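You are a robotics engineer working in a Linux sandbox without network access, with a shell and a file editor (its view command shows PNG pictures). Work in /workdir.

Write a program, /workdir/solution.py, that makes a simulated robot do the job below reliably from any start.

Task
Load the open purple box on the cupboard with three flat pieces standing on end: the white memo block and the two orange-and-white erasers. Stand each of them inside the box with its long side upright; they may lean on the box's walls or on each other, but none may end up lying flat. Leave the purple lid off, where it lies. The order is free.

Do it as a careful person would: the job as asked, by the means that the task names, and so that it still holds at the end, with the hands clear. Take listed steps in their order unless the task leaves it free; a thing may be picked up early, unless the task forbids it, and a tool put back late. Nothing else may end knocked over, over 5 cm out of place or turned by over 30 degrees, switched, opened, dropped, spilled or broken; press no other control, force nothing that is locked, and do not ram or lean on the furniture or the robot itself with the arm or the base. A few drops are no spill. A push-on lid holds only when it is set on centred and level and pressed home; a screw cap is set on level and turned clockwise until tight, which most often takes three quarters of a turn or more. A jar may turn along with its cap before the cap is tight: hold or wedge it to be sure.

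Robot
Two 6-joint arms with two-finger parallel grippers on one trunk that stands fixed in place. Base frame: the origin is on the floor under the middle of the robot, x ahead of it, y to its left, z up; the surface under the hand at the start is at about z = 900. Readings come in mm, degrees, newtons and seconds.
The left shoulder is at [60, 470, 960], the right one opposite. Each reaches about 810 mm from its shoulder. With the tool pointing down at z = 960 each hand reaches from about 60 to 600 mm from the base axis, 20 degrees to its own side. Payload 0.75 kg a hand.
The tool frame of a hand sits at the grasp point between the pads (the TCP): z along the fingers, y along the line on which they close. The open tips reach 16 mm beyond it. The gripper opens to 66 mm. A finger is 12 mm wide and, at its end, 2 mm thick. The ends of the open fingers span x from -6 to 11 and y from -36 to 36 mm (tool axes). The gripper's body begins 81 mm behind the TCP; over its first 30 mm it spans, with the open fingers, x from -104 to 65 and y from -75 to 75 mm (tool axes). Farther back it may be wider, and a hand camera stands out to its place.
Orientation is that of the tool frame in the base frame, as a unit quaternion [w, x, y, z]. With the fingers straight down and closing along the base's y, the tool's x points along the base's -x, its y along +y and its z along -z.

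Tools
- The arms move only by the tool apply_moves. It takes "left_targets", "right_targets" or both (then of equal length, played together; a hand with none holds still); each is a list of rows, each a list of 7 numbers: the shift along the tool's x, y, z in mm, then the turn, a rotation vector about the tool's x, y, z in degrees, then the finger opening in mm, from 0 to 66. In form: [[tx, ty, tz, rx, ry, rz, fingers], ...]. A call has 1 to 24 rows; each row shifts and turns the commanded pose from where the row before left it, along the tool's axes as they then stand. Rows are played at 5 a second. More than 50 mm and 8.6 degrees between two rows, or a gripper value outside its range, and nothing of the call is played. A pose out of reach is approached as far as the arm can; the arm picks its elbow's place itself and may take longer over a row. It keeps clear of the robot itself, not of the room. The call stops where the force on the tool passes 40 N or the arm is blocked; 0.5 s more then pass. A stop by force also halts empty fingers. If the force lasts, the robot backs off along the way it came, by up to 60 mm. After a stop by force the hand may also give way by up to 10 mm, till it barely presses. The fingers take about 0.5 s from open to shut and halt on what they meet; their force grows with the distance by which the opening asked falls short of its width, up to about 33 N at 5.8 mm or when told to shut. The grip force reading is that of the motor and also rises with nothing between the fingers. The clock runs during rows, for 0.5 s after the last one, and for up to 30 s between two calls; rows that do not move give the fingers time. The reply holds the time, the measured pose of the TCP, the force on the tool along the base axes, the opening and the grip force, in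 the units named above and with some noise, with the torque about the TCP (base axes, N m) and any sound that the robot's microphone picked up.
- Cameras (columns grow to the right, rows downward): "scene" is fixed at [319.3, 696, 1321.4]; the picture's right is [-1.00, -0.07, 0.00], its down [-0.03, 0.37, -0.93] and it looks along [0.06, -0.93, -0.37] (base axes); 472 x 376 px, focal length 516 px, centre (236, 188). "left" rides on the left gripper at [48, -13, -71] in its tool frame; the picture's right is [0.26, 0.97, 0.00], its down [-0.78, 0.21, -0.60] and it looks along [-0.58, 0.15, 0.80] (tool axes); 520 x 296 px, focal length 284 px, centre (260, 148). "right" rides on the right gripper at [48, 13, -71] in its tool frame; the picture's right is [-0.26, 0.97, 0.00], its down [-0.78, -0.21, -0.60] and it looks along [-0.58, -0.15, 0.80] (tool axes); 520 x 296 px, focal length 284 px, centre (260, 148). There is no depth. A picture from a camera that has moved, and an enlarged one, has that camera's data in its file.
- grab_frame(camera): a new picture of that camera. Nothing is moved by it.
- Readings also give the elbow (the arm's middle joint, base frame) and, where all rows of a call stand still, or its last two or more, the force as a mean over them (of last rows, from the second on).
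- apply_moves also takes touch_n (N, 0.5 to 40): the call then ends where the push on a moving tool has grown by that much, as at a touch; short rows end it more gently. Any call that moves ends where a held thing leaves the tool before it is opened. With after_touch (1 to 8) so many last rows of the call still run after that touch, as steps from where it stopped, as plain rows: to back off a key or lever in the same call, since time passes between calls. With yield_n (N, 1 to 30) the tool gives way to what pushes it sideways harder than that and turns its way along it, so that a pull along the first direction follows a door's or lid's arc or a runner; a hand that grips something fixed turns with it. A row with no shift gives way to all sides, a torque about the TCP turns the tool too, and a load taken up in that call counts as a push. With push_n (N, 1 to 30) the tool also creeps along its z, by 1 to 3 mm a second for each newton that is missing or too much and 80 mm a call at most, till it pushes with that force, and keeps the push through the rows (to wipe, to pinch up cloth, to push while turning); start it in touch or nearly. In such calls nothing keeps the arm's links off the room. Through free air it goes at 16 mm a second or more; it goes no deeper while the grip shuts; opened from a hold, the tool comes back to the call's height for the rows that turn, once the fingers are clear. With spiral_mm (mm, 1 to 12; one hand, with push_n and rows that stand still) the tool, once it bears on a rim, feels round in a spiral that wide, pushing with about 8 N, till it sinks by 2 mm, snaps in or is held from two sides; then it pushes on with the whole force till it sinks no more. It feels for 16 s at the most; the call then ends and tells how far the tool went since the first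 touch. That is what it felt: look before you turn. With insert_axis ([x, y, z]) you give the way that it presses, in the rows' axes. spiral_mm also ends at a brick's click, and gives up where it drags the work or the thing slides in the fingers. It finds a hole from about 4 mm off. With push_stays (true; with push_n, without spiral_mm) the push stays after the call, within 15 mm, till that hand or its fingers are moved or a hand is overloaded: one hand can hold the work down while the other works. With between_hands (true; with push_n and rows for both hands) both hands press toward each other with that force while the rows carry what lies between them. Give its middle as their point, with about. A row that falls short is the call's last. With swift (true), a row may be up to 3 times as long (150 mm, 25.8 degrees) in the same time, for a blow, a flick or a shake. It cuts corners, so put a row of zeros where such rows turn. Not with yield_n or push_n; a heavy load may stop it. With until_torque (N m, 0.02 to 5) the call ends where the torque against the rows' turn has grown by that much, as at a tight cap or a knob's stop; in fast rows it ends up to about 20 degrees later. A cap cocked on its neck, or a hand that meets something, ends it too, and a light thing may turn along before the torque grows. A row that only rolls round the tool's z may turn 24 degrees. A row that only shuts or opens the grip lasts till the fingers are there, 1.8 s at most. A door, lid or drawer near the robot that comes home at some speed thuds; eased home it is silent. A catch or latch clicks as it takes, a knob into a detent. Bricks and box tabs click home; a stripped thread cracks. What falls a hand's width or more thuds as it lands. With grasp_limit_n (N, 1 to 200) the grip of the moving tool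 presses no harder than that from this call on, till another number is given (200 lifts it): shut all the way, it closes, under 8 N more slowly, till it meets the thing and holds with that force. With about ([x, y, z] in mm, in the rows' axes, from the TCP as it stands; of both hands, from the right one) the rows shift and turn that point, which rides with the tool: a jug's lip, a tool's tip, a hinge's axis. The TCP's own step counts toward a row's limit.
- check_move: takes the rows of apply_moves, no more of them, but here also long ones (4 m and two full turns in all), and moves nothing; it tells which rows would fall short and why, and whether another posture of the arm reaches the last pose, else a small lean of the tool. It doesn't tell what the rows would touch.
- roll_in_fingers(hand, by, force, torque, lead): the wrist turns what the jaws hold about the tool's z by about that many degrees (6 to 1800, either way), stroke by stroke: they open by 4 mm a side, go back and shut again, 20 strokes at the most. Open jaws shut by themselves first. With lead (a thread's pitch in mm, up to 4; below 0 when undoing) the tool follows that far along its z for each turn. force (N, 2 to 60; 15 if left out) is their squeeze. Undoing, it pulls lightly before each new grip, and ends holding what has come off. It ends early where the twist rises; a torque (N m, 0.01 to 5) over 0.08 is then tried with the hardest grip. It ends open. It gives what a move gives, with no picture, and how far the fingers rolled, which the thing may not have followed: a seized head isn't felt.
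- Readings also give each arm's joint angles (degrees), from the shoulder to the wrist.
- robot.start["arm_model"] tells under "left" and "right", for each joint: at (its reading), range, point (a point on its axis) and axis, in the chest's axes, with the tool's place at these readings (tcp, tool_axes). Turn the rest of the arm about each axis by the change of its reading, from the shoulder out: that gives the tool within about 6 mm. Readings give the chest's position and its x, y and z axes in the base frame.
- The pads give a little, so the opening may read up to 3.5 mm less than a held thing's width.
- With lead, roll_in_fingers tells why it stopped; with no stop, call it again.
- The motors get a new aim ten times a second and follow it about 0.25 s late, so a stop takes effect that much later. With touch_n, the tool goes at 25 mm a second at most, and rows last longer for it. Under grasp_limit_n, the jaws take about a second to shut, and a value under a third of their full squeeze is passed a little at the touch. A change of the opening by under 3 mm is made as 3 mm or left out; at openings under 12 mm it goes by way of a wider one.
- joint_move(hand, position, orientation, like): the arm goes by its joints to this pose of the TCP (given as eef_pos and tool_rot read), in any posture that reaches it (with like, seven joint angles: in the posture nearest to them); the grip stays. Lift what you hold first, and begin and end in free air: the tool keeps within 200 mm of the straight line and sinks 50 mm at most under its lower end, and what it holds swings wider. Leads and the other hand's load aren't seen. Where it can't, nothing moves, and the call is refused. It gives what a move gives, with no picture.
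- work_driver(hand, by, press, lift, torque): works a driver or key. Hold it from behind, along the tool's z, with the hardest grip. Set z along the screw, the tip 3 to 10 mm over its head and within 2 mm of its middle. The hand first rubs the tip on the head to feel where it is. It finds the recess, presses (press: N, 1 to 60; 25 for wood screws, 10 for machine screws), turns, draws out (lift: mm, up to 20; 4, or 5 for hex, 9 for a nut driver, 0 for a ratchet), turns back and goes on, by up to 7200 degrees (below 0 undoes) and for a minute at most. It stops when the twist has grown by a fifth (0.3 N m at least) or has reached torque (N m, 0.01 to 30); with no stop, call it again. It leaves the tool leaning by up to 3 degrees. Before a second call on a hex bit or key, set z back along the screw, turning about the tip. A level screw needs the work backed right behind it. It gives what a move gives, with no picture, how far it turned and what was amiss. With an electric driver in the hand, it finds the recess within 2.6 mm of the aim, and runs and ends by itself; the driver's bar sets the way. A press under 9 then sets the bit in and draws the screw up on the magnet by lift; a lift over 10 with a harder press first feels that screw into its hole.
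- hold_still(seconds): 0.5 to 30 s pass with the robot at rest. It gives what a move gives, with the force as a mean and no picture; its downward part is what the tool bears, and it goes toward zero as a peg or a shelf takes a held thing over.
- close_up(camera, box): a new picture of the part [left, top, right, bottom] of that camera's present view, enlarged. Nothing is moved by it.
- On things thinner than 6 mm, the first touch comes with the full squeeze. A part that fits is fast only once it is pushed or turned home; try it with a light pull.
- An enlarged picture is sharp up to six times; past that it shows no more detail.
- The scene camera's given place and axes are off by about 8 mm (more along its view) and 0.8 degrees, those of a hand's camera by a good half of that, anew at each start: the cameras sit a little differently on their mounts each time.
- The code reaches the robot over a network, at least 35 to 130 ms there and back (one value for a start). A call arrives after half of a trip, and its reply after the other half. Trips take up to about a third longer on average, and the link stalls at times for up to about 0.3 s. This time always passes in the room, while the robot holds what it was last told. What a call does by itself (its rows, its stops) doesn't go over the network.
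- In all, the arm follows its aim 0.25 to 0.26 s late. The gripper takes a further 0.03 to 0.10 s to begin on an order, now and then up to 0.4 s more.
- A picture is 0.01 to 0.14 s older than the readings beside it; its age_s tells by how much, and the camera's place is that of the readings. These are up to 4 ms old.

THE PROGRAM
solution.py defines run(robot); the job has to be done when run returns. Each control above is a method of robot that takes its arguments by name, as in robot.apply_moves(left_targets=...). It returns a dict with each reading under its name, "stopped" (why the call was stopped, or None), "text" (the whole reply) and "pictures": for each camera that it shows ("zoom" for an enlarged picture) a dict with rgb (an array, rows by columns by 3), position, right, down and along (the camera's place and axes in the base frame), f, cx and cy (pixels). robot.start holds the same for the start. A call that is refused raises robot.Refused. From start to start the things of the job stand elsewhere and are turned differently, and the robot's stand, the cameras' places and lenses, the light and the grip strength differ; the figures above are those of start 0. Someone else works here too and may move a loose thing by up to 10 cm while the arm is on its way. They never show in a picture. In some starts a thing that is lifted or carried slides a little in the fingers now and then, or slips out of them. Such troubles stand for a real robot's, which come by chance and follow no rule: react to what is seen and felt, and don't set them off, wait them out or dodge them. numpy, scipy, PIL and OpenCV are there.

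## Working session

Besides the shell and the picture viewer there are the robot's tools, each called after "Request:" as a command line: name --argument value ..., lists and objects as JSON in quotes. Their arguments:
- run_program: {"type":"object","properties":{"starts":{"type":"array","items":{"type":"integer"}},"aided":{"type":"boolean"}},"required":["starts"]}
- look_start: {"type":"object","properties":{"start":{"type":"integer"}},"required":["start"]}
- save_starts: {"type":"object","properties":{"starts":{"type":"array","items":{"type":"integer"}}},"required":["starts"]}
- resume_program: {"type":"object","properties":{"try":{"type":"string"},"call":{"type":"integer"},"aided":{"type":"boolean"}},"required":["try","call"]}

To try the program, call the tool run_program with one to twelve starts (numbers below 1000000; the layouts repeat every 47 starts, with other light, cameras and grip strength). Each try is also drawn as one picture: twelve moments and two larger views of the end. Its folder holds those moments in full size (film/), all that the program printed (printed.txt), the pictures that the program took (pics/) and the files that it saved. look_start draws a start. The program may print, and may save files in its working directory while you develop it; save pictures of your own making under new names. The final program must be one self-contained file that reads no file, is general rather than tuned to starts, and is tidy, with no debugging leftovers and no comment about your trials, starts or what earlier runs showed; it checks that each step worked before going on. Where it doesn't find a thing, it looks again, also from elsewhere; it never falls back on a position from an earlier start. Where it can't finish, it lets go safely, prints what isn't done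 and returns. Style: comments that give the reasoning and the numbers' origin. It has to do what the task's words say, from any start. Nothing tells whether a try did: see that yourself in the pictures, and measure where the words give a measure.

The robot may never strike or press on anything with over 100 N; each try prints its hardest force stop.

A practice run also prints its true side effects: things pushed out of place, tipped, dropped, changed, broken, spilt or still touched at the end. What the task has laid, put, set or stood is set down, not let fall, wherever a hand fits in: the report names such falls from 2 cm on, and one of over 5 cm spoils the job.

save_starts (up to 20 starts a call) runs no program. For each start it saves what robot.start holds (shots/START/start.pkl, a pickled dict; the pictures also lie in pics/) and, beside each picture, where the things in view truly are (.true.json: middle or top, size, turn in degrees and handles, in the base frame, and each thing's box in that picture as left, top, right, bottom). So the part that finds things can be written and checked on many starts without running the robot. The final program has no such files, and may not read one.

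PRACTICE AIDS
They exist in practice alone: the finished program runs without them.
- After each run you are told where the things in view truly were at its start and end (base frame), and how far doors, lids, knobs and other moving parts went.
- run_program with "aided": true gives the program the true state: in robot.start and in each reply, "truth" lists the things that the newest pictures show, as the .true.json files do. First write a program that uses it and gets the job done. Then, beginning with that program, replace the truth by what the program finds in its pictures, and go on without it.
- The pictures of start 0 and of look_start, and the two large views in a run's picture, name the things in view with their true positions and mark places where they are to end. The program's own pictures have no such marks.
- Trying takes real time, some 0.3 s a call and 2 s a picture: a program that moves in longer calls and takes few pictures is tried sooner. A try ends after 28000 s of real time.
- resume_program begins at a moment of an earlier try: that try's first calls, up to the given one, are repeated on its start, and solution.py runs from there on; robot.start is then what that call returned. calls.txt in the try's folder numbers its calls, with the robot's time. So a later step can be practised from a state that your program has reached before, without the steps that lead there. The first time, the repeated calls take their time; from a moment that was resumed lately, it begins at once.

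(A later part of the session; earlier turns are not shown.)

```bash
cd /workdir && sed -n 860,1300p dev/main.py
```

```text
# whiten: turns a miss of seen into standard deviations; spot: index of the (x, y, yaw) seen.
Sighting = namedtuple("Sighting", "arm joints kind seen whiten spot")


class Survey:
    """Least squares over all sightings for the arms' errors and the places of the things.
    That things lie level on the cupboard is what pins the arms' errors down."""

    # How large the errors are: joint offsets, the shoulder's shift, the tool's shift and turn.
    ERRORS = np.array([1.5, 1, 1, 3, 2.5, 3, 3, 3, 3, 1, 1, 1, .3, .3, .3])
    # What the model leaves unexplained in a sighting: mm along, and degrees about, the camera's axes.
    FLOOR = np.array([.5, .5, .8, .4, .4, .3])

    def __init__(self, arms):
        self.arms, self.sightings, self.spots, self.cost = arms, [], [], 0

    def adjust(self, passes):
        """Gauss-Newton with Cauchy weights, so that one bad fit can't spoil the rest."""
        count = len(self.ERRORS)
        prior = np.r_[np.tile(self.ERRORS, 2), np.full(3 * len(self.spots), 1e3)] ** -2
        for _ in range(passes):
            errors = np.concatenate([arm.errors for arm in self.arms] + [np.zeros(3 * len(self.spots))])
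            normal, pull, self.cost = np.diag(prior), -prior * errors, prior @ errors ** 2
            for arm, joints, kind, seen, whiten, spot in self.sightings:
                tool, place = arm.tool(joints), lying(kind, *self.spots[spot])
                camera = tool @ arm.mount
                miss = whiten @ difference(seen, inverse(camera) @ place)
                moves = np.c_[arm.chain(joints + arm.errors[:6])[1], np.eye(6)[:, :3], both_blocks(tool[:3, :3])]
                moves[:3] += np.cross(moves[3:].T, place[:3, 3] - tool[:3, 3]).T * DEG
                slope = whiten @ both_blocks(camera[:3, :3].T) @ np.c_[-moves, np.eye(6)[:, [0, 1, 5]]]
                index = np.r_[count * self.arms.index(arm) + np.arange(count), 2 * count + 3 * spot + np.arange(3)]
                trust = 1 / (1 + miss @ miss / 30)
                normal[np.ix_(index, index)] += trust * slope.T @ slope
                pull[index] += trust * slope.T @ miss
                self.cost += 30 * np.log1p(miss @ miss / 30)
            change = np.linalg.solve(normal, pull)
            for arm, part in zip(self.arms, change[:2 * count].reshape(2, -1)):
                arm.errors = arm.errors + part
            self.spots = list(self.spots + change[2 * count:].reshape(-1, 3))

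    def add(self, arm, picture, thing, fit):
        """Takes in a sighting and sets the thing's pose from it."""
        place, weight, turned = picture.camera @ fit.seen, fit.weight, np.eye(4)
        if thing.spot is not None:
            # The fit may have turned a symmetric thing round; the box is square to within its walls.
            off = self.spots[thing.spot][2] - bearing(place[:, 0])
            turned = pose(rot_z(off - wrapped(off, 90 if thing.kind is BOX else thing.kind.symmetry)))
        seen = fit.seen @ turned
        spread = np.linalg.inv(weight + 1e-4 * np.eye(6)) + np.diag(self.FLOOR ** 2)
        whiten = np.linalg.cholesky(np.linalg.inv(spread)).T
        before = [arm.errors for arm in self.arms], self.spots, self.cost
        for spot in (thing.spot, None):
            if spot is None:
                thing.spot = len(self.spots)
                self.spots = self.spots + [np.r_[place[:2, 3], bearing((place @ turned)[:, 0])]]
            self.sightings.append(Sighting(arm, picture.joints, thing.kind, seen, whiten, thing.spot))
            self.adjust(3 if arm.calibrated else 8)
            if spot is None or self.cost < before[2] + 25:
                break
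            # It does not square with the earlier ones, so the thing has been moved: a new spot.
            self.sightings.pop()
            for each, errors in zip(self.arms, before[0]):
                each.errors = errors
            self.spots = before[1]
        # Near this posture the picture is the better guide; the survey fills in what it leaves open.
        picture.camera = arm.tool(picture.joints) @ arm.mount
        expected = inverse(picture.camera) @ lying(thing.kind, *self.spots[thing.spot])
        leeway = np.diag((1.5 * self.FLOOR) ** -2)
        seen = nudged(expected, np.linalg.solve(weight + leeway, weight @ difference(seen, expected)))
        thing.pose = picture.camera @ seen @ (inverse(turned) if thing.kind is BOX else np.eye(4))


# ----------------------------------------------------------------------------------- planning

def edge_points(corners, spacing):
    """Points along the twelve edges of a solid whose eight corners are in cuboid()'s order."""
    pairs = [(i, i | bit) for i in range(8) for bit in (1, 2, 4) if not i & bit]
    return np.vstack([np.linspace(corners[i], corners[j], int(np.linalg.norm(corners[i] - corners[j]) / spacing) + 2)
                      for i, j in pairs])


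# The gripper's body, the hand camera and the bracket opposite it, as boxes in the tool frame:
# from the robot's description and the scene camera's pictures.
BODY = np.vstack([edge_points(cuboid(np.subtract(high, low)) + np.add(high, low) / 2, 15) for low, high in [
    ((-40, -75, -140), (40, 75, -81)), ((-25, -64, -81), (25, 64, -50)),
    ((35, -32, -100), (65, 32, -60)), ((-108, -25, -120), (-40, 25, -96))]])
FLAT_THINGS = 15        # the body keeps above whatever lies flat on the cupboard


def distance_to(points, thing):
    """How far points are from a thing, below 0 inside it; the box counts with its walls only."""
    own = np.abs(carry(inverse(thing.pose), points))
    beyond = own - thing.kind.size / 2
    if thing.kind is BOX:
        corner = beyond[:, :2] + BOX_CORNER
        outside = np.linalg.norm(np.maximum(corner, 0), axis=1) + np.minimum(corner.max(1), 0) - BOX_CORNER
        beyond = np.c_[np.abs(outside + BOX_WALL / 2) - BOX_WALL / 2, beyond[:, 2]]
    return np.linalg.norm(np.maximum(beyond, 0), axis=1) + np.minimum(beyond.max(1), 0)


def filled(box):
    """As an obstacle, the box once the erasers stand in it, 7 mm higher than its rim."""
    return box.moved((0, 0, 10))


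def lies_in(box, place):
    return np.abs(carry(inverse(box.pose), place[:3, 3])[:2]).max() < BOX.size[0] / 2


@functools.cache
def hand_points(opening):
    return np.vstack([BODY, *(edge_points(finger(side, opening)[:8], 4) for side in (-1, 1))])


def clearance(tools, opening, things, load=None, floor=FLAT_THINGS):
    """The least room that the hand at these poses has, in mm; the body must leave 4 mm more.
    load is (kind, pose in the tool frame) of what it holds."""
    points = hand_points(opening)
    if load:
        points = np.vstack([points, carry(load[1], edge_points(cuboid(load[0].size), 4))])
    allowance = np.tile(np.where(np.arange(len(points)) < len(BODY), 4, 0), len(tools))
    points = np.vstack([carry(tool, points) for tool in tools])
    room = [points[allowance > 0, 2].min() - TABLE - floor]
    return min(room + [(distance_to(points, thing) - allowance).min() for thing in things])


def by_cost(plans):
    return sorted(filter(None, plans), key=lambda plan: plan.cost)


def cheapest(plans):
    return next(iter(by_cost(plans)), None)


def way_through(*poses):
    return [poses[0]] + [way for start, end in zip(poses, poses[1:]) for way in between(start, end, 10, 10)]


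TILTS = np.arange(0, 43, 2.5)       # in fine steps, since at full reach few of them may do
# Leant further the hand reaches 30 mm farther, but its camera all but touches the cupboard, and from
# there it makes out only the memo block.
LAST_RESORTS = (45, 47.5, 50, 52.5)


def grasp_frame(kind, end, tilt):
    """The tool in the frame of a lying piece.  end (1 or -1) is the side along x that will be its
    foot; the fingers point that way and pinch the other end."""
    s, c = np.sin(tilt * DEG), np.cos(tilt * DEG)
    # The tip's edge runs from (x, z) = (-1, 16) to (8.9, 16).  Its second corner stays 1.5 mm over
    # the cupboard, the camera's corner (65, -60) 6 mm, and the tip 21 mm at most under the piece's top.
    height = max(1.5, 6 + (65 - 8.9) * s - (16 + 60) * c, kind.size[2] - 21)
    # The first corner reaches so far along the piece, and will be just below the box's rim with an
    # eraser, and above the erasers with the memo block.
    bite = 17 if kind is MEMO else 14
    place = (end * (bite - kind.size[0] / 2 - 16 * s - c), 0, height + 16 * c + 8.9 * s - kind.size[2] / 2)
    return tool_pose(place, 0 if end > 0 else 180, tilt)


def open_for(kind):
    return min(WIDE, kind.size[1] + 16)


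def release_for(kind):
    return min(WIDE, kind.size[1] + 8)


def strain(joints):
    """A cost for postures that are hard to steer: a stretched elbow or a straight wrist."""
    return max(0, 45 - joints[2]) / 8 + max(0, 14 - abs(joints[4])) / 4


# The way to a piece on the cupboard and back: tool poses from which it is seen, just over it,
# round it, and clear of everything with it.
Pick = namedtuple("Pick", "arm end tilt look over grasp lifted cost")


def plan_pick(arm, kind, place, end, tilt, things, margin=1):
    grasp = place @ grasp_frame(kind, end, tilt)
    over = shifted(grasp, (0, 0, kind.size[2] + 6) - 8 * grasp[:3, 2] * (1, 1, 0))
    joints = [arm.solve(tool, 5 + 7 * margin) for tool in (grasp, over)]
    if joints[0] is None or joints[1] is None:
        return None
    # The camera is underneath and sees the piece best from farther back along the fingers.
    look = arm.within_reach(shifted(grasp, (0, 0, 10) - 70 * grasp[:3, 2]))
    lifted = arm.within_reach(shifted(over, (0, 0, 100)))
    if look is None or lifted is None or np.linalg.norm((look - over)[:2, 3]) > 75:
        return None
    floor = 0 if tilt in LAST_RESORTS else FLAT_THINGS
    room = min(clearance(way_through(lifted, look, over, grasp), open_for(kind), things, floor=floor),
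               clearance(way_through(over, lifted), kind.size[1], things, (kind, inverse(grasp) @ place)))
    if room < 1.5 + 2 * margin:
        return None
    cost = strain(joints[1]) + arm.doubt(grasp) + max(0, 10 - room) / 4 + 3 * (tilt in LAST_RESORTS)
    return Pick(arm, end, tilt, look, over, grasp, lifted, cost)


def any_picks(arms, kind, place, things):
    """All grasps of a piece at place, the easiest first."""
    grasps = itertools.product(arms, (1, -1), (*TILTS, *LAST_RESORTS) if kind is MEMO else TILTS)
    picks = (plan_pick(arm, kind, place, end, tilt, things) for arm, end, tilt in grasps)
    return by_cost(pick._replace(cost=pick.cost + abs(pick.tilt - 20) / 20) for pick in picks if pick)


def plan_hoist(pick, kind, hold, things, chart):
    """Tool poses that take a held piece from just over its place up to carrying height.
    It is kept low until it is away from the cupboard's edges, in case it slips."""
    arm = pick.arm
    start = arm.within_reach(shifted(pick.over, (0, 0, 20)), 12)

    def room(way):
        return clearance(way, kind.size[1], things, (kind, hold))

    for shift in [] if start is None else chart.refuges((start @ hold)[:3, 3]):
        low, high = shifted(start, shift), shifted(start, shift + (0, 0, 80))
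        near, far = way_through(pick.over, start, low), way_through(shifted(start, shift / 2), low, high)
        if (all(arm.solve(tool, 10) is not None for tool in near + far)
                and arm.solve(high, 25) is not None and room(near) > 3 and room(far) > 15):
            return [start, low, high]
    return [pick.lifted]


Stand = namedtuple("Stand", "place heading cost")


def stands(kind, end, box, others):
    """Places in the box for a piece.  It stands by itself, but is safest as far ahead as there is
    room, with a wall or a neighbour right behind it."""
    floor = carry(box.pose, np.array([0, 0, BOX_FLOOR - BOX.size[2] / 2]))
    ahead = np.arange(-38, 55.)
    found = []
    # An eraser topples at 7.6 degrees and the memo block at 9.8; any error had best be to the wall.
    for skew, lean in itertools.product(range(0, 360, 5), (0, 2 if kind is MEMO else 3.5)):
        heading = wrapped(bearing(box.pose[:, 0]) + skew)
        if abs(heading) > 95:
            continue
        place, axes = upright(kind, end, heading, lean), rot_z(heading)
        points = carry(place, edge_points(cuboid(kind.size), 8))
        for aside in ((-12, -6, 0, 6, 12) if kind is MEMO else (-36, -29, -22, -18, -9, 0, 9, 18, 22, 29, 36)):
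            shifts = floor + axes[:, 1] * aside + axes[:, 0] * ahead[:, None]
            moved = (points + shifts[:, None]).reshape(-1, 3)
            room = np.min([distance_to(moved, thing) for thing in [box] + others], 0).reshape(len(ahead), -1).min(1)
            inside = np.abs(carry(inverse(box.pose), shifts)[:, :2]).max(1) < BOX.size[0] / 2
            free = inside & (room > 4)
            # Square to a wall is best; an eraser keeps to one side to leave room for the other.
            cost = abs(wrapped(skew, 90)) / 25 + abs(abs(aside) - (0 if kind is MEMO else 18)) / 6 + (lean == 0)
            for last in np.flatnonzero(free[:-1] & ~free[1:]):
                for at in [last] if lean else itertools.takewhile(lambda at: free[at], range(last, -1, -6)):
                    # An eraser in the near half would be in the way of the memo block.
                    hinders = 0 if kind is MEMO else max(0, 5 - ahead[at]) / 5
                    found.append(Stand(shifted(place, shifts[at]), heading, cost + hinders - ahead[at] / 15))
    return found


# The way into the box: tool poses short of it, with the piece's foot over the rim, with the piece
# set down, and risen off it.
Put = namedtuple("Put", "arm stand ready entry down off cost")


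def cramp(room):
    """A cost for passing so near to the box or what is in it."""
    return max(0, 9 - room) / 2


def plan_put(arm, kind, hold, stand, things, margin=1):
    down, bend = stand.place @ inverse(hold), 5 + 7 * margin
    joints = arm.solve(down, bend)
    if joints is None:
        return None
    forward = rot_z(stand.heading)[:, 0]
    rise = np.array([0, 0, BOX.size[2] - BOX_FLOOR + 13])
    # The fingers leave upwards: should one brush the piece, it does not pull it over.
    off = arm.within_reach(shifted(down, (0, 0, 22)), bend)
    ready = arm.within_reach(shifted(down, rise + (0, 0, 20) - 75 * forward))
    # Coming down at a slant keeps the piece off the far wall and asks less reach of the arm.
    for setback in (12, 24, 36, 48) if off is not None and ready is not None else ():
        entry = shifted(down, rise - setback * forward)
        way = way_through(ready, entry, down)
        if any(arm.solve(tool, bend) is None for tool in way):
            continue
        room = clearance(way_through(down, off, entry), release_for(kind), things)
        if min(room, clearance(way, kind.size[1], things, (kind, hold))) < 1 + 1.5 * margin:
            return None
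        return Put(arm, stand, ready, entry, down, off, stand.cost + strain(joints) + arm.doubt(down) + cramp(room))
    return None


def best_put(arm, kind, hold, options, things):
    """The cheapest way into the box; those that promise most are checked first."""
    ranked, tool = [], inverse(hold)
    for stand in options:
        joints = arm.solve(stand.place @ tool, 12)
        if joints is not None:
            ranked.append((stand.cost + strain(joints), stand))
    best = None
    for least, stand in sorted(ranked, key=lambda entry: entry[0]):
        to_beat = best.cost - .3 if best else np.inf
        if least > to_beat:
            break
        # The room at the end of the way is quick to work out, and rules out most of them.
        room = clearance([stand.place @ tool], release_for(kind), things)
        if room > 1 and least + cramp(room) < to_beat:
            best = cheapest([best, plan_put(arm, kind, hold, stand, things)])
    return best


# The fingertips at a piece that they can't grasp: hooked behind it, or else pressed on its top.
Touch = namedtuple("Touch", "arm opening tool hooked cost")


def tips_at(place, heading, tilt):
    """The tool's pose with the lower corner of the fingertips at place."""
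    return tool_pose(place, heading, tilt) @ pose(place=(-8.9, 0, -16))


def touches(arm, piece):
    """The Touches that the arm can reach."""
    size, middle = piece.kind.size, piece.pose[:3, 3]

    def touching(heading, tilt, ahead, height):
        """With the tips so far ahead of the piece's middle and above the cupboard."""
        return tips_at(middle + rot_z(heading) @ (ahead, 0, height - size[2] / 2), heading, tilt)

    found = []
    for tilt in (10, 20, 30, 35, 40, 45):
        # Hooked tips pass 4 mm over the wood.  The fingers' undersides, which taper by 11 degrees,
        # meet the piece's upper edge; the wider they are spread, the less it can turn.
        behind = 5 + (size[2] - 4) * np.tan((tilt + 11) * DEG)
        for side, spread in itertools.product(range(4), (.7, .35)):
            tool = touching(bearing(piece.pose[:, 0]) + 90 * side, tilt, size[side % 2] / 2 + behind, 4)
            found.append(Touch(arm, spread * size[1 - side % 2], tool, True, tilt / 20 - 2 * spread))
    # Pressed tips grip little better than the wood, so they slide off if they start near the edge.
    # Leant by 45 degrees they do not grip at all, so 40 is a last resort.
    for tilt, aside, ahead in itertools.product((10, 20, 30, 35, 40), (0, -25, 25, -50, 50), (.25, 0, -.25)):
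        tool = touching(bearing(middle - arm.shoulder) + aside, tilt, ahead * size[1], size[2])
        found.append(Touch(arm, size[1] / 3, tool, False, 4 - 4 * ahead + abs(aside) / 50 + (tilt > 35)))
    postures = [(touch, arm.solve(shifted(touch.tool, (0, 0, 15)), 10)) for touch in found]
    return [touch._replace(cost=touch.cost + strain(joints) + arm.doubt(touch.tool))
            for touch, joints in postures if joints is not None]


# A stroke that slides a piece along the cupboard: tool poses from which it is seen, over the
# stroke, at its start and end, and clear of everything; and where the piece is expected then.
Draw = namedtuple("Draw", "arm opening look over start finish clear place cost")


def plan_draw(touch, piece, shift, things, chart):
    arm, opening, start, hooked, cost = touch
    forward = rot_z(bearing(start[:, 2]))[:, 0]
    # Friction keeps a piece on hooked fingers that pull up to some 25 degrees askew.
    askew = abs(wrapped(bearing(-shift) - bearing(forward))) if hooked else 0
    tips = carry(start, np.vstack([finger(side, opening)[:4] for side in (-1, 1)]))
    if askew > 25 or (hooked and not chart.is_bare(np.vstack([tips, tips + shift]))):
        return None
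    over, finish = shifted(start, (0, 0, piece.kind.size[2] + 2)), shifted(start, shift)
    look = arm.within_reach(pose(start[:3, :3], piece.pose[:3, 3] - 75 * forward + (0, 0, 75)))
    clear = arm.within_reach(shifted(finish, (0, 0, 90)), 12)
    if look is None or clear is None or any(arm.solve(tool, 10) is None for tool in (over, finish)):
        return None
    room = clearance(way_through(look, over, start, finish, clear), opening, things)
    if room < 3:
        return None
    # Sent 7 mm too deep, the arm presses with as many newtons, and the piece follows half the way.
    press = (0, 0, 0 if hooked else -7)
    return Draw(arm, opening, look, over, shifted(start, press), shifted(finish, press), clear,
                shifted(piece.pose, shift if hooked else shift / 2), cost + askew / 30 + max(0, 10 - room) / 4)


# Sliding the box itself: the tool's pose with the fingers astride a wall, and the shift.
Slide = namedtuple("Slide", "arm start shift cost")
ASTRIDE = 24        # the opening for that, which leaves 10 mm on either side


def plan_slide(arms, box, shift, things):
    plans = []
    for arm, side, wall, tilt in itertools.product(arms, range(4), (-1, 1), (10, 20, 30, 40)):
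        heading = bearing(box.pose[:, 0]) + 90 * side
        rim = box.pose[:3, 3] + rot_z(heading) @ (0, wall * (BOX.size[1 - side % 2] - BOX_WALL) / 2, BOX.size[2] / 2)
        start = tips_at(rim - (0, 0, 15), heading, tilt)
        way = [shifted(start, (0, 0, 50)), start]
        joints = [arm.solve(shifted(tool, share * shift), 15) for tool in way for share in (0, 1)]
        room = clearance(way_through(*way), ASTRIDE, things) if all(each is not None for each in joints) else 0
        if room > 5:
            cost = max(map(strain, joints)) + abs(tilt - 20) / 20 + arm.doubt(start) + cramp(room)
            plans.append(Slide(arm, start, shift, cost))
    return cheapest(plans)


# Taking a piece up, and laying it down again where there is a direct way from.
Relay = namedtuple("Relay", "pick lay cost")


class Options:
    """Ways to bring one piece into the box, or nearer to that, as things now are."""

    def __init__(self, arms, piece, box, things):
        self.arms, self.piece, self.kind, self.box, self.things = arms, piece, piece.kind, box, things
        standing = [thing for thing in things if thing.standing]
        places = stands(self.kind, 1, box, standing)       # the hand's way is the same for either end
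        self.put = functools.cache(lambda arm, tilt: best_put(
            arm, self.kind, inverse(grasp_frame(self.kind, 1, tilt)), places, [box] + standing))

    def pick(self, place, arm, end, tilt, *obstacles):
        return plan_pick(arm, self.kind, place, end, tilt, [*self.things, *obstacles])

    def picks(self, place):
        return any_picks(self.arms, self.kind, place, self.things)

    def wary(self, pick, chart):
        """The Pick with the cost counted in of lifting the piece where it has to be lifted."""
        hold = inverse(grasp_frame(self.kind, pick.end, pick.tilt))
        high = plan_hoist(pick, self.kind, hold, self.things, chart)[-1] @ hold
        return pick._replace(cost=pick.cost + chart.brink(high[None, :3, 3])[0])

    def onward(self, arm, tilt):
        """The cost of standing the piece in the box with this grasp; infinite if it can't be done."""
        put = self.put(arm, tilt)
        if put is None:
            return np.inf
        # A piece that sags in the fingers is held as if it had been taken with more tilt.
        sagged = self.put(arm, tilt + 10)
        return .7 * put.cost + .3 * (sagged.cost if sagged else put.cost + 8) + abs(tilt - 33) / 10

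    def direct(self, place):
        """The best grasp at place with which the same arm can stand the piece in the box."""
        picks = [self.pick(place, *grasp) for grasp in itertools.product(self.arms, (1, -1), TILTS[TILTS >= 20])]
        plans = [pick._replace(cost=pick.cost + self.onward(pick.arm, pick.tilt)) for pick in picks if pick]
        return cheapest(plan for plan in plans if plan.cost < np.inf)

    def relay(self, chart):
        """The best Relay, or None.  The piece is laid where the filled box won't be in the way."""
        picks = by_cost(self.wary(pick, chart) for pick in self.picks(self.piece.pose)[:16])
        onward = [(self.onward(arm, tilt), (arm, end, tilt))
                  for arm, end, tilt in itertools.product(self.arms, (1, -1), (25, 30, 35, 40))]
        onward = sorted((entry for entry in onward if entry[0] < np.inf), key=lambda entry: entry[0])
        if not picks or not onward:
            return None
        spots = np.array(list(itertools.product(*(np.arange(low, high, 30) for low, high in AREA.T))))
        efforts = np.linalg.norm(spots - self.piece.pose[:2, 3], axis=1) / 200 + chart.brink(spots)
        best, least = None, np.inf
        for index, yaw in itertools.product(np.argsort(efforts), range(0, 360, 20)):
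            if efforts[index] + picks[0].cost + onward[0][0] >= least:
```

```bash
cd /workdir && sed -n 1300,1740p dev/main.py
```

```text
            if efforts[index] + picks[0].cost + onward[0][0] >= least:
                break
            place = lying(self.kind, *spots[index], yaw)
            if not chart.has_room(self.kind, place):
                continue
            lays = ((pick, self.pick(place, pick.arm, pick.end, pick.tilt)) for pick in picks)
            pick, lay = next((pair for pair in lays if pair[1]), (None, None))
            for cost, grasp in onward if lay else []:
                cost += efforts[index] + pick.cost + lay.cost
                again = cost < least and self.pick(place, *grasp, filled(self.box))
                if again and cost + again.cost < least:
                    least = cost + again.cost
                    best = Relay(pick, lay, least)
        return best

    def draw(self, chart):
        """The best way to draw the piece towards where it can be grasped, or None."""
        piece, stuck = self.piece, not self.picks(self.piece.pose)
        ways = by_cost(touch for arm in self.arms for touch in touches(arm, piece)
                       if clearance([touch.tool], touch.opening, self.things) > 3)
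        outline, best = carry(piece.pose, cuboid(self.kind.size + 12)), None
        edges = carry(piece.pose, edge_points(cuboid(self.kind.size), 6))
        for angle in np.arange(0, 360, 22.5) if ways else []:
            for distance in range(40, 170, 20):
                shift = rot_z(bearing(piece.pose[:, 0]) + angle)[:, 0] * distance
                swept = (edges + np.linspace(shift / 4, shift, 8)[:, None]).reshape(-1, 3)
                if (not chart.is_bare(np.vstack([outline, outline + shift]))
                        or min(distance_to(swept, thing).min() for thing in self.things) < 5):
                    break
                place = shifted(piece.pose, shift)
                onward, extra = self.direct(place), distance / 60 + chart.brink(place[None, :3, 3])[0]
                if stuck and not onward:        # from there it will have to be laid elsewhere first
                    onward, extra = cheapest(self.picks(place)), extra + 6
                for touch in ways if onward else []:
                    if best and touch.cost + onward.cost + extra > best.cost:
                        break
                    plan = plan_draw(touch, piece, shift, self.things, chart)
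                    best = cheapest([best, plan and plan._replace(cost=plan.cost + onward.cost + extra)])
        return best

    def slide(self, chart):
        """The best Slide after which the piece can be grasped, or None."""
        outline, plans = carry(self.box.pose, cuboid(BOX.size + 10)), []
        chart.clear_under(self.box)
        for angle, distance in itertools.product(range(0, 360, 20), (40, 70, 100)):
            shift = rot_z(angle)[:, 0] * distance
            if chart.is_bare(np.vstack([outline, outline + shift])):
                things = [thing.moved(shift) if thing is self.box or thing.standing else thing for thing in self.things]
                pick = cheapest(any_picks(self.arms, self.kind, self.piece.pose, things))
                plan = pick and plan_slide(self.arms, self.box, shift, self.things)
                # The more room is left the better, in case the piece slips and lands nearer to the box.
                room = np.linalg.norm((self.box.pose - self.piece.pose)[:3, 3] + shift)
                plans.append(plan and plan._replace(cost=plan.cost + pick.cost - room / 40))
        return cheapest(plans)


# ------------------------------------------------------------------ getting about and looking

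# Hand poses over the cupboard as (x, y towards the arm's own side, tilt): the usual ones, and more.
OVERLOOKS = [(450, 210, 55), (450, 60, 55), (420, 60, 30), (420, 210, 30), (420, 290, 40)]
MORE_OVERLOOKS = [(480, 0, 62), (480, 140, 62), (450, 280, 55), (380, 280, 25), (380, 140, 20), (380, 0, 20)]
# What to look for, as (kind, the end that it stands on or 0): pieces lying, and as a fall may leave them.
LYING = [(MEMO, 0), (ERASER, 0), (ERASER_ON_EDGE, 0)]
UPENDED = [(MEMO, 1), (MEMO_ON_EDGE, 0), (ERASER, 1), (ERASER, -1)]
HIGH = TABLE + 265      # the fingertips pass over the books, which are 235 mm tall


def level_spread(picture, across, height, tilt, yaw):
    """Covariance, in the camera's axes, of a pose known to so many mm and degrees in the room's."""
    axes = both_blocks(picture.camera[:3, :3].T)
    return axes @ np.diag([across, across, height, tilt, tilt, yaw]) ** 2 @ axes.T


def berth(arm):
    """The room to leave round things in free air: a swinging arm sags by a centimetre or so, and
    until it is calibrated its hand may be 2 cm from where it reads."""
    return 25 if arm.calibrated else 45


# A piece in the fingers: its pose in the tool frame, and the Pick by which it was taken.
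Load = namedtuple("Load", "arm piece hold pick")


class Scout:
    """Moves the hands through free air, and keeps track of where things are."""

    def __init__(self, robot):
        self.robot, self.arms = robot, [Arm(robot, "left"), Arm(robot, "right")]
        self.survey = Survey(self.arms)
        self.box, self.pieces, self.load, self.chart = None, [], None, None
        self.slid = np.zeros(3)       # how far the robot itself has moved the box

    def things(self, but=None):
        """The box and the pieces that are at rest."""
        held = self.load and self.load.piece
        return [thing for thing in [self.box] + self.pieces if thing not in (None, but, held)]

    def standing(self):
        return [piece for piece in self.pieces if piece.standing]

    def load_of(self, arm):
        return self.load if self.load and self.load.arm is arm else None

    # getting about

    def travel(self, arm, target):
        """Swings to target, by way of higher or nearer poses where the direct swing has no room."""
        if target is None or arm.solve(target) is None:
            raise Trouble(f"a pose is out of the {arm.name} arm's reach")
        load = self.load_of(arm)
        held = load and (load.piece.kind, load.hold)
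        lowest = carry(load.hold, load.piece.kind.hull) if load else np.array([[0, 0, 20]])
        # A load stays above the rim of the box, which may not be where it was last seen.
        floor = TABLE + (BOX.size[2] + 15 if load else 30)

        def clear(start, end):
            tools = [arm.tool(joints) for joints in np.linspace(start, end, 16)]
            return (min(carry(tool, lowest)[:, 2].min() for tool in tools) > floor
                    and min(map(arm.off_wall, tools)) > 8
                    and clearance(tools, arm.opening, self.things(), held) > berth(arm))

        def drawn_off(tool, back, height):
            shift = back * arm.inward(tool) + (0, 0, max(0, TABLE + height - tool[2, 3]))
            off = arm.within_reach(shifted(tool, shift), 28)
            return tool if off is None or np.linalg.norm(shift) < 5 else off

        here = arm.tool()
        for detour in itertools.product((0, 40, 80), (0, 160, 220, 280)):
            first, last = drawn_off(here, *detour), drawn_off(target, *detour)
            if clear(arm.joints if first is here else arm.solve(first), arm.solve(last)):
                break
        if first is not here:
            arm.move(first, 30)
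        (arm.swing if load else arm.jump)(arm.solve(last))
        if last is not target:
            arm.move(target, 30)

    def park(self, arm):
        """Before its own shoulder, high up and out of the other arm's way."""
        self.travel(arm, tool_pose((270, 380 * arm.side, HIGH), -20 * arm.side, 0))

    def bring(self, arm, target):
        """Takes one arm to work, after the other has made room."""
        for other in self.arms:
            if other is not arm and other.tool()[1, 3] * other.side < 340:
                self.park(other)
        self.travel(arm, target)

    def working(self):
        """The calibrated arms, beginning with the one that is out over the cupboard."""
        return sorted((arm for arm in self.arms if arm.calibrated), key=lambda arm: arm.tool()[1, 3] * arm.side)

    def overlook(self, arm, x, y, tilt):
        """High over the cupboard, with the camera on top of the hand and looking down."""
        self.bring(arm, arm.within_reach(tool_pose((x, y * arm.side, HIGH), 0, tilt, 180)))

    def aimed(self, arm, target, aside, tilt, roll):
        """The nearest pose that shows target between the fingertips, the hand pointing aside from
        the line from the shoulder; None if it is out of reach."""
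        frame = tool_pose((0, 0, 0), bearing(target - arm.shoulder) + aside, tilt, roll)
        camera = frame @ arm.mount
        beyond = max(thing.pose[1, 3] for thing in self.things()) + 200       # where the books may be
        for distance in range(210, 520, 15):
            tool = shifted(frame, target - carry(camera, np.array([0, -.1, 1]) * distance))
            body = carry(tool, BODY)
            if (tool[2, 3] > TABLE + 125 and arm.solve(tool, 28) is not None
                    and clearance([tool], WIDE, self.things()) > berth(arm)
                    and (body[body[:, 1] > beyond, 2] > HIGH).all()):
                return tool
        return None

    # looking

    def view(self, arm, subject=None, whole=None, around=None):
        """A picture in which what is known to be in front of the subject is marked as hiding it."""
        picture, load = arm.picture(whole, around), self.load_of(arm)
        arm.hide_fingers(picture)
        if load and load.piece is subject:
            return picture
        if load:
            picture.hide(carry(inverse(arm.mount) @ load.hold, load.piece.kind.hull), 5)
        eye = inverse(picture.camera)
        for thing in self.things(subject) if arm.calibrated and subject else []:
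            corners = carry(eye @ thing.pose, thing.kind.hull)
            nearer = np.linalg.norm((eye @ thing.pose)[:3, 3]) < np.linalg.norm((eye @ subject.pose)[:3, 3])
            if corners[:, 2].min() < 10 or not (nearer or lies_in(self.box, subject.pose)):
                continue
            if thing is self.box:
                picture.hide(corners, window=corners[thing.kind.hull[:, 2] > 0])
            elif thing.standing:
                picture.hide(corners, 5)
        return picture

    def enlarged(self, arm, subject, whole, seen):
        return self.view(arm, subject, whole, whole.project(carry(seen, subject.kind.hull)))

    def measure(self, arm, whole, thing, guess, shown):
        """Fits a thing that rests on the cupboard near guess, in the whole view and then in an
        enlarged one, and takes it in.  At least the share shown of its outline must be in view."""
        height, tilt = (3, 1.5) if arm.calibrated else (15, 4)
        kind, spread = thing.kind, level_spread(whole, 20, height, tilt, 10)
        rough = fit_thing(whole, kind, inverse(whole.camera) @ guess, spread, 8)
        if not convincing(rough, .4, shown):
            return False
        close = self.enlarged(arm, thing, whole, rough.seen)
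        # The box is 2 mm from square, which only an enlarged picture of most of it can tell.
        fit = best_fit(fit_thing(close, kind, rough.seen @ pose(rot_z(quarter)), spread, 3)
                       for quarter in ((0, 90) if kind is BOX and rough.shown > .6 else (0,)))
        if not convincing(fit, .65 if arm.calibrated else .8, shown):
            return False
        place, before = close.camera @ fit.seen, thing.pose
        rise, slant = place[2, 3] - TABLE - kind.size[2] / 2, np.arccos(min(1, place[2, 2])) / DEG
        # Seen from above, the lid has the box's outline, but it lies 50 mm lower.
        level = (abs(rise) < 7 and slant < 6) if arm.calibrated else (abs(rise) < 25 and slant < 10)
        if level and (kind is BOX or not lies_in(self.box, place)):
            self.survey.add(arm, close, thing, fit)
        elif kind is not BOX and fit.match > .8 and -4 < carry(place, kind.hull)[:, 2].min() - TABLE < 18:
            thing.pose, thing.spot = place, None          # it stands on end, or rests on something flat
            thing.standing = lies_in(self.box, place) and is_upright(place)
        else:
            return False
        if thing is self.box:
            skew = bearing(thing.pose[:, 0]) - bearing(before[:, 0])
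            change = thing.pose @ pose(rot_z(wrapped(skew, 90) - skew)) @ inverse(before)
            for piece in self.standing():
                piece.pose = change @ piece.pose
        return True

    def look(self, arm, thing, shown=.45):
        """Looks for a thing where it was, and else as far round there as someone may have moved it."""
        whole, place = self.view(arm, thing), thing.pose[:2, 3]
        if arm.calibrated and self.measure(arm, whole, thing, thing.pose, shown):
            return True
        guesses = search(whole, thing.kind, place - 130, place + 130)
        if not arm.calibrated and thing is not self.box:
            # Such an arm sees all things out of place, and could take one eraser for the other.
            guesses = [guess for guess in guesses if np.linalg.norm(guess[:2, 3] - place) < 35]
        return any(self.measure(arm, whole, thing, guess, max(shown, .35))
                   for guess in guesses if not self.known(thing.kind, guess, but=thing))

    def find_box(self, arm):
        """Looks from high up for the box, which someone may have moved."""
        for view in OVERLOOKS + MORE_OVERLOOKS:
            self.overlook(arm, *view)
            if self.look(arm, self.box, shown=.3):
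                return
        raise Trouble("the box is no longer to be seen")

    def known(self, kind, place, but=None):
        """Whether another thing of this name is known to be there."""
        return any(thing.kind.name == kind.name and np.linalg.norm((thing.pose - place)[:2, 3]) < 20
                   for thing in self.things(but))

    def missing(self, kind):
        count = sum(thing.kind.name == kind.name for thing in [self.box] + self.pieces if thing)
        return count < (2 if kind.name == ERASER.name else 1)

    def discover(self, arm, wanted):
        """Takes in those of the wanted things that the camera shows and that are still missing."""
        picture = self.view(arm)
        for kind, end in wanted:
            for guess in search(picture, kind, *AREA, end) if self.missing(kind) else []:
                # Beyond the cupboard's edge, a patch of grey floor can pass for something tall and white.
                if self.known(kind, guess) or (wanted is UPENDED and not self.chart.is_on_top(guess)):
                    continue
                thing = Thing(kind, guess)
                if self.missing(kind) and self.measure(arm, picture, thing, guess, .7):
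                    if kind is BOX:
                        self.box = thing
                    else:
                        self.pieces.append(thing)

    def sweep(self, arms, wanted, rounds=(OVERLOOKS, MORE_OVERLOOKS)):
        """Looks over the cupboard, from more and more places, until nothing wanted is missing."""
        def complete():
            return not any(self.missing(kind) for kind, _ in wanted)

        for views, arm in itertools.product(rounds, arms):
            for view in views:
                if not complete():
                    self.overlook(arm, *view)
                    self.discover(arm, wanted)
        return complete()

    def make_chart(self):
        pictures = []
        for arm, view in itertools.product(self.working(), OVERLOOKS):
            self.overlook(arm, *view)
            picture = self.view(arm)
            for thing in self.things():
                picture.hide(carry(inverse(picture.camera) @ thing.pose, thing.kind.hull), 3)
            pictures.append(picture)
        self.chart = Chart(pictures)
        for arm in self.arms:
            arm.wall = self.chart.wall

    # calibrating

    def find_mount(self, arm):
        """The fingertips must show against something bright, so it goes on until two pictures agree."""
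        mounts = []
        for view in ((400, 90, 35), (400, 10, 30), (450, 150, 25), (360, 50, 35), (480, 60, 30)):
            self.overlook(arm, *view)
            mount = fit_mount(arm.picture(), arm.reported_mount, arm.width)
            if mount is not None:
                arm.mount = mount
                if any(np.abs(difference(mount, other)).max() < .7 for other in mounts):
                    return
                mounts.append(mount)

    def calibrate(self, arm):
        """Looks from postures (aside, tilt, roll) like those of the work to come: at the box, which
        is large and like nothing else, or at a piece if the arm gets much nearer to that."""
        good = 0
        for posture in [(20, 50, 180), (-25, 55, 180), (-45, 35, 180), (45, 35, 180), (0, 5, 0), (45, 10, 0),
                        (-45, 10, 0), (15, 65, 180), (-20, 20, 0), (25, 25, 0), (-12, 40, 180), (0, 60, 180)]:
            favour = 120 if good else 400       # by how many mm the box may be farther off than a piece
            views = [(self.aimed(arm, thing.pose[:3, 3], *posture), thing) for thing in self.things()]
            views = [(np.linalg.norm((tool - thing.pose)[:3, 3]) - favour * (thing is self.box), tool, thing)
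                     for tool, thing in views if tool is not None]
            if views and good < 7:
                _, tool, thing = min(views, key=lambda view: view[0])
                self.bring(arm, tool)
                good += self.look(arm, thing)
        arm.calibrated = good >= 3
        for piece in self.pieces:       # the survey has shifted with what it has learnt
            if piece.spot is not None:
                piece.pose = lying(piece.kind, *self.survey.spots[piece.spot])

    def get_bearings(self):
        """Finds the box, calibrates the arms (first the one that is nearer to it) and charts the top."""
        for arm in self.arms:
            # Straight up first: the hand may start among tall things.
            here = arm.tool()
            arm.move(arm.within_reach(shifted(here, (min(0, 290 - here[0, 3]), 0, max(0, HIGH - here[2, 3])))), 30)
        for arm in self.arms:
            self.park(arm)
        raw = [arm for arm in self.arms if not arm.calibrated]
        for arm in raw:
            self.find_mount(arm)
        if not self.sweep(self.arms[::-1], [(BOX, 0)]):
            raise Trouble("the box is nowhere to be seen")
        for arm in sorted(raw, key=lambda arm: np.linalg.norm(self.box.pose[:3, 3] - arm.shoulder)):
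            self.calibrate(arm)
            self.sweep([arm] * arm.calibrated, LYING, [OVERLOOKS])
        if not self.working():
            raise Trouble("the cameras do not make out the box")
        self.make_chart()


# ----------------------------------------------------------------------------------- handling

GRIP = 28       # N; firm, since the pieces are pinched far from their middle
DETOUR = 3      # the cost of handling a piece twice: as much as an elbow that is 24 degrees too straight
PINCH = np.array([4, 0, 12])      # the middle of the pinched patch, in the tool frame


class Job(Scout):

    def look_again(self, arm, piece):
        """From close by; a piece that is gone from there is forgotten, so that it is searched for."""
        before = piece.pose
        if not self.look(arm, piece, shown=.3):
            self.pieces.remove(piece)
            raise Trouble(f"the {piece.kind.name} is no longer where it was")
        if np.linalg.norm((piece.pose - before)[:2, 3]) > 15:
            raise Trouble(f"the {piece.kind.name} is not quite where it was")

    def is_held(self):
        return abs(self.load.arm.width - self.load.piece.kind.size[1]) < 4

    def check_hold(self):
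        """Feels that the piece is still there, and measures how it sits in the fingers.
        Returns whether the picture showed that clearly."""
        arm, piece, hold, _ = self.load
        kind = piece.kind
        if not self.is_held():
            raise Trouble(f"the {kind.name} is not in the fingers")
        # Between the pads it can slide along x and z, and turn about y.
        axes = both_blocks(arm.mount[:3, :3].T)
        spread = axes @ np.diag([4, 1, 4, 1, 6, 1]) ** 2 @ axes.T
        whole = self.view(arm, piece)
        close = self.enlarged(arm, piece, whole, inverse(arm.mount) @ hold)
        best, before = .68, inverse(arm.mount) @ hold
        for angle, slack in [(0, 1), (0, 4), (0, 10), (12, 6), (-12, 6), (25, 6), (-25, 6)]:
            guess = inverse(arm.mount) @ pose(rot_y(angle), PINCH - rot_y(angle) @ PINCH) @ hold
            rough = fit_thing(whole, kind, guess, spread, slack)
            fit = rough and fit_thing(close, kind, rough.seen, spread, min(slack, 2))
            if convincing(fit, best, .4):
                # A large slide is the less likely reading of a picture, so it has to fit all the better.
                worth = fit.match - np.abs(difference(fit.seen, before)).max() / 100
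                if worth > best:
                    best, self.load = worth, self.load._replace(hold=arm.mount @ fit.seen)
            if best > .88:
                break
        return self.load.hold is not hold

    def hoist(self, plan):
        return plan_hoist(plan, self.load.piece.kind, self.load.hold, self.things(), self.chart)

    def pick(self, piece, plan):
        """Takes the piece up, aiming afresh from each picture on the way to it."""
        arm, kind = plan.arm, piece.kind

        def aimed_afresh():
            fresh = plan_pick(arm, kind, piece.pose, plan.end, plan.tilt, self.things(piece), margin=0)
            if fresh is None:
                raise Trouble(f"the {kind.name} can't be taken as planned")
            return fresh

        arm.failed.append(plan.grasp)
        self.bring(arm, plan.look)
        arm.grip(open_for(kind))
        self.look_again(arm, piece)
        plan = aimed_afresh()
        arm.move(plan.over, 8)
        arm.settle(plan.over, 3, 6)
        self.look_again(arm, piece)
        plan = aimed_afresh()
        arm.move(plan.grasp, 6, free=False)
        for _ in range(2):
            if not arm.settle(plan.grasp, 2, 1.5):
                raise Trouble(f"the fingers do not get round the {kind.name}")
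            self.look_again(arm, piece)
            plan = aimed_afresh()
            if np.linalg.norm((arm.tool() - plan.grasp)[:3, 3]) < 3:
                break
        # The pads will centre the piece and turn it square to them.
        place = carry(inverse(arm.tool()), piece.pose[:3, 3]) * (1, 0, 1)
        hold = pose(grasp_frame(kind, plan.end, plan.tilt)[:3, :3].T, place)
        self.load, piece.spot = Load(arm, piece, hold, plan), None
        arm.grip(0, grasp_limit_n=GRIP)
        self.check_hold()
        grasp = arm.failed.pop()
        self.chart.clear_under(piece)
        arm.move(plan.over, 8)
        for tool in self.hoist(plan):
            arm.move(tool)
        if not self.check_hold():
            arm.failed.append(grasp)
            raise Trouble(f"the {kind.name} does not sit in the fingers as it was taken")
```

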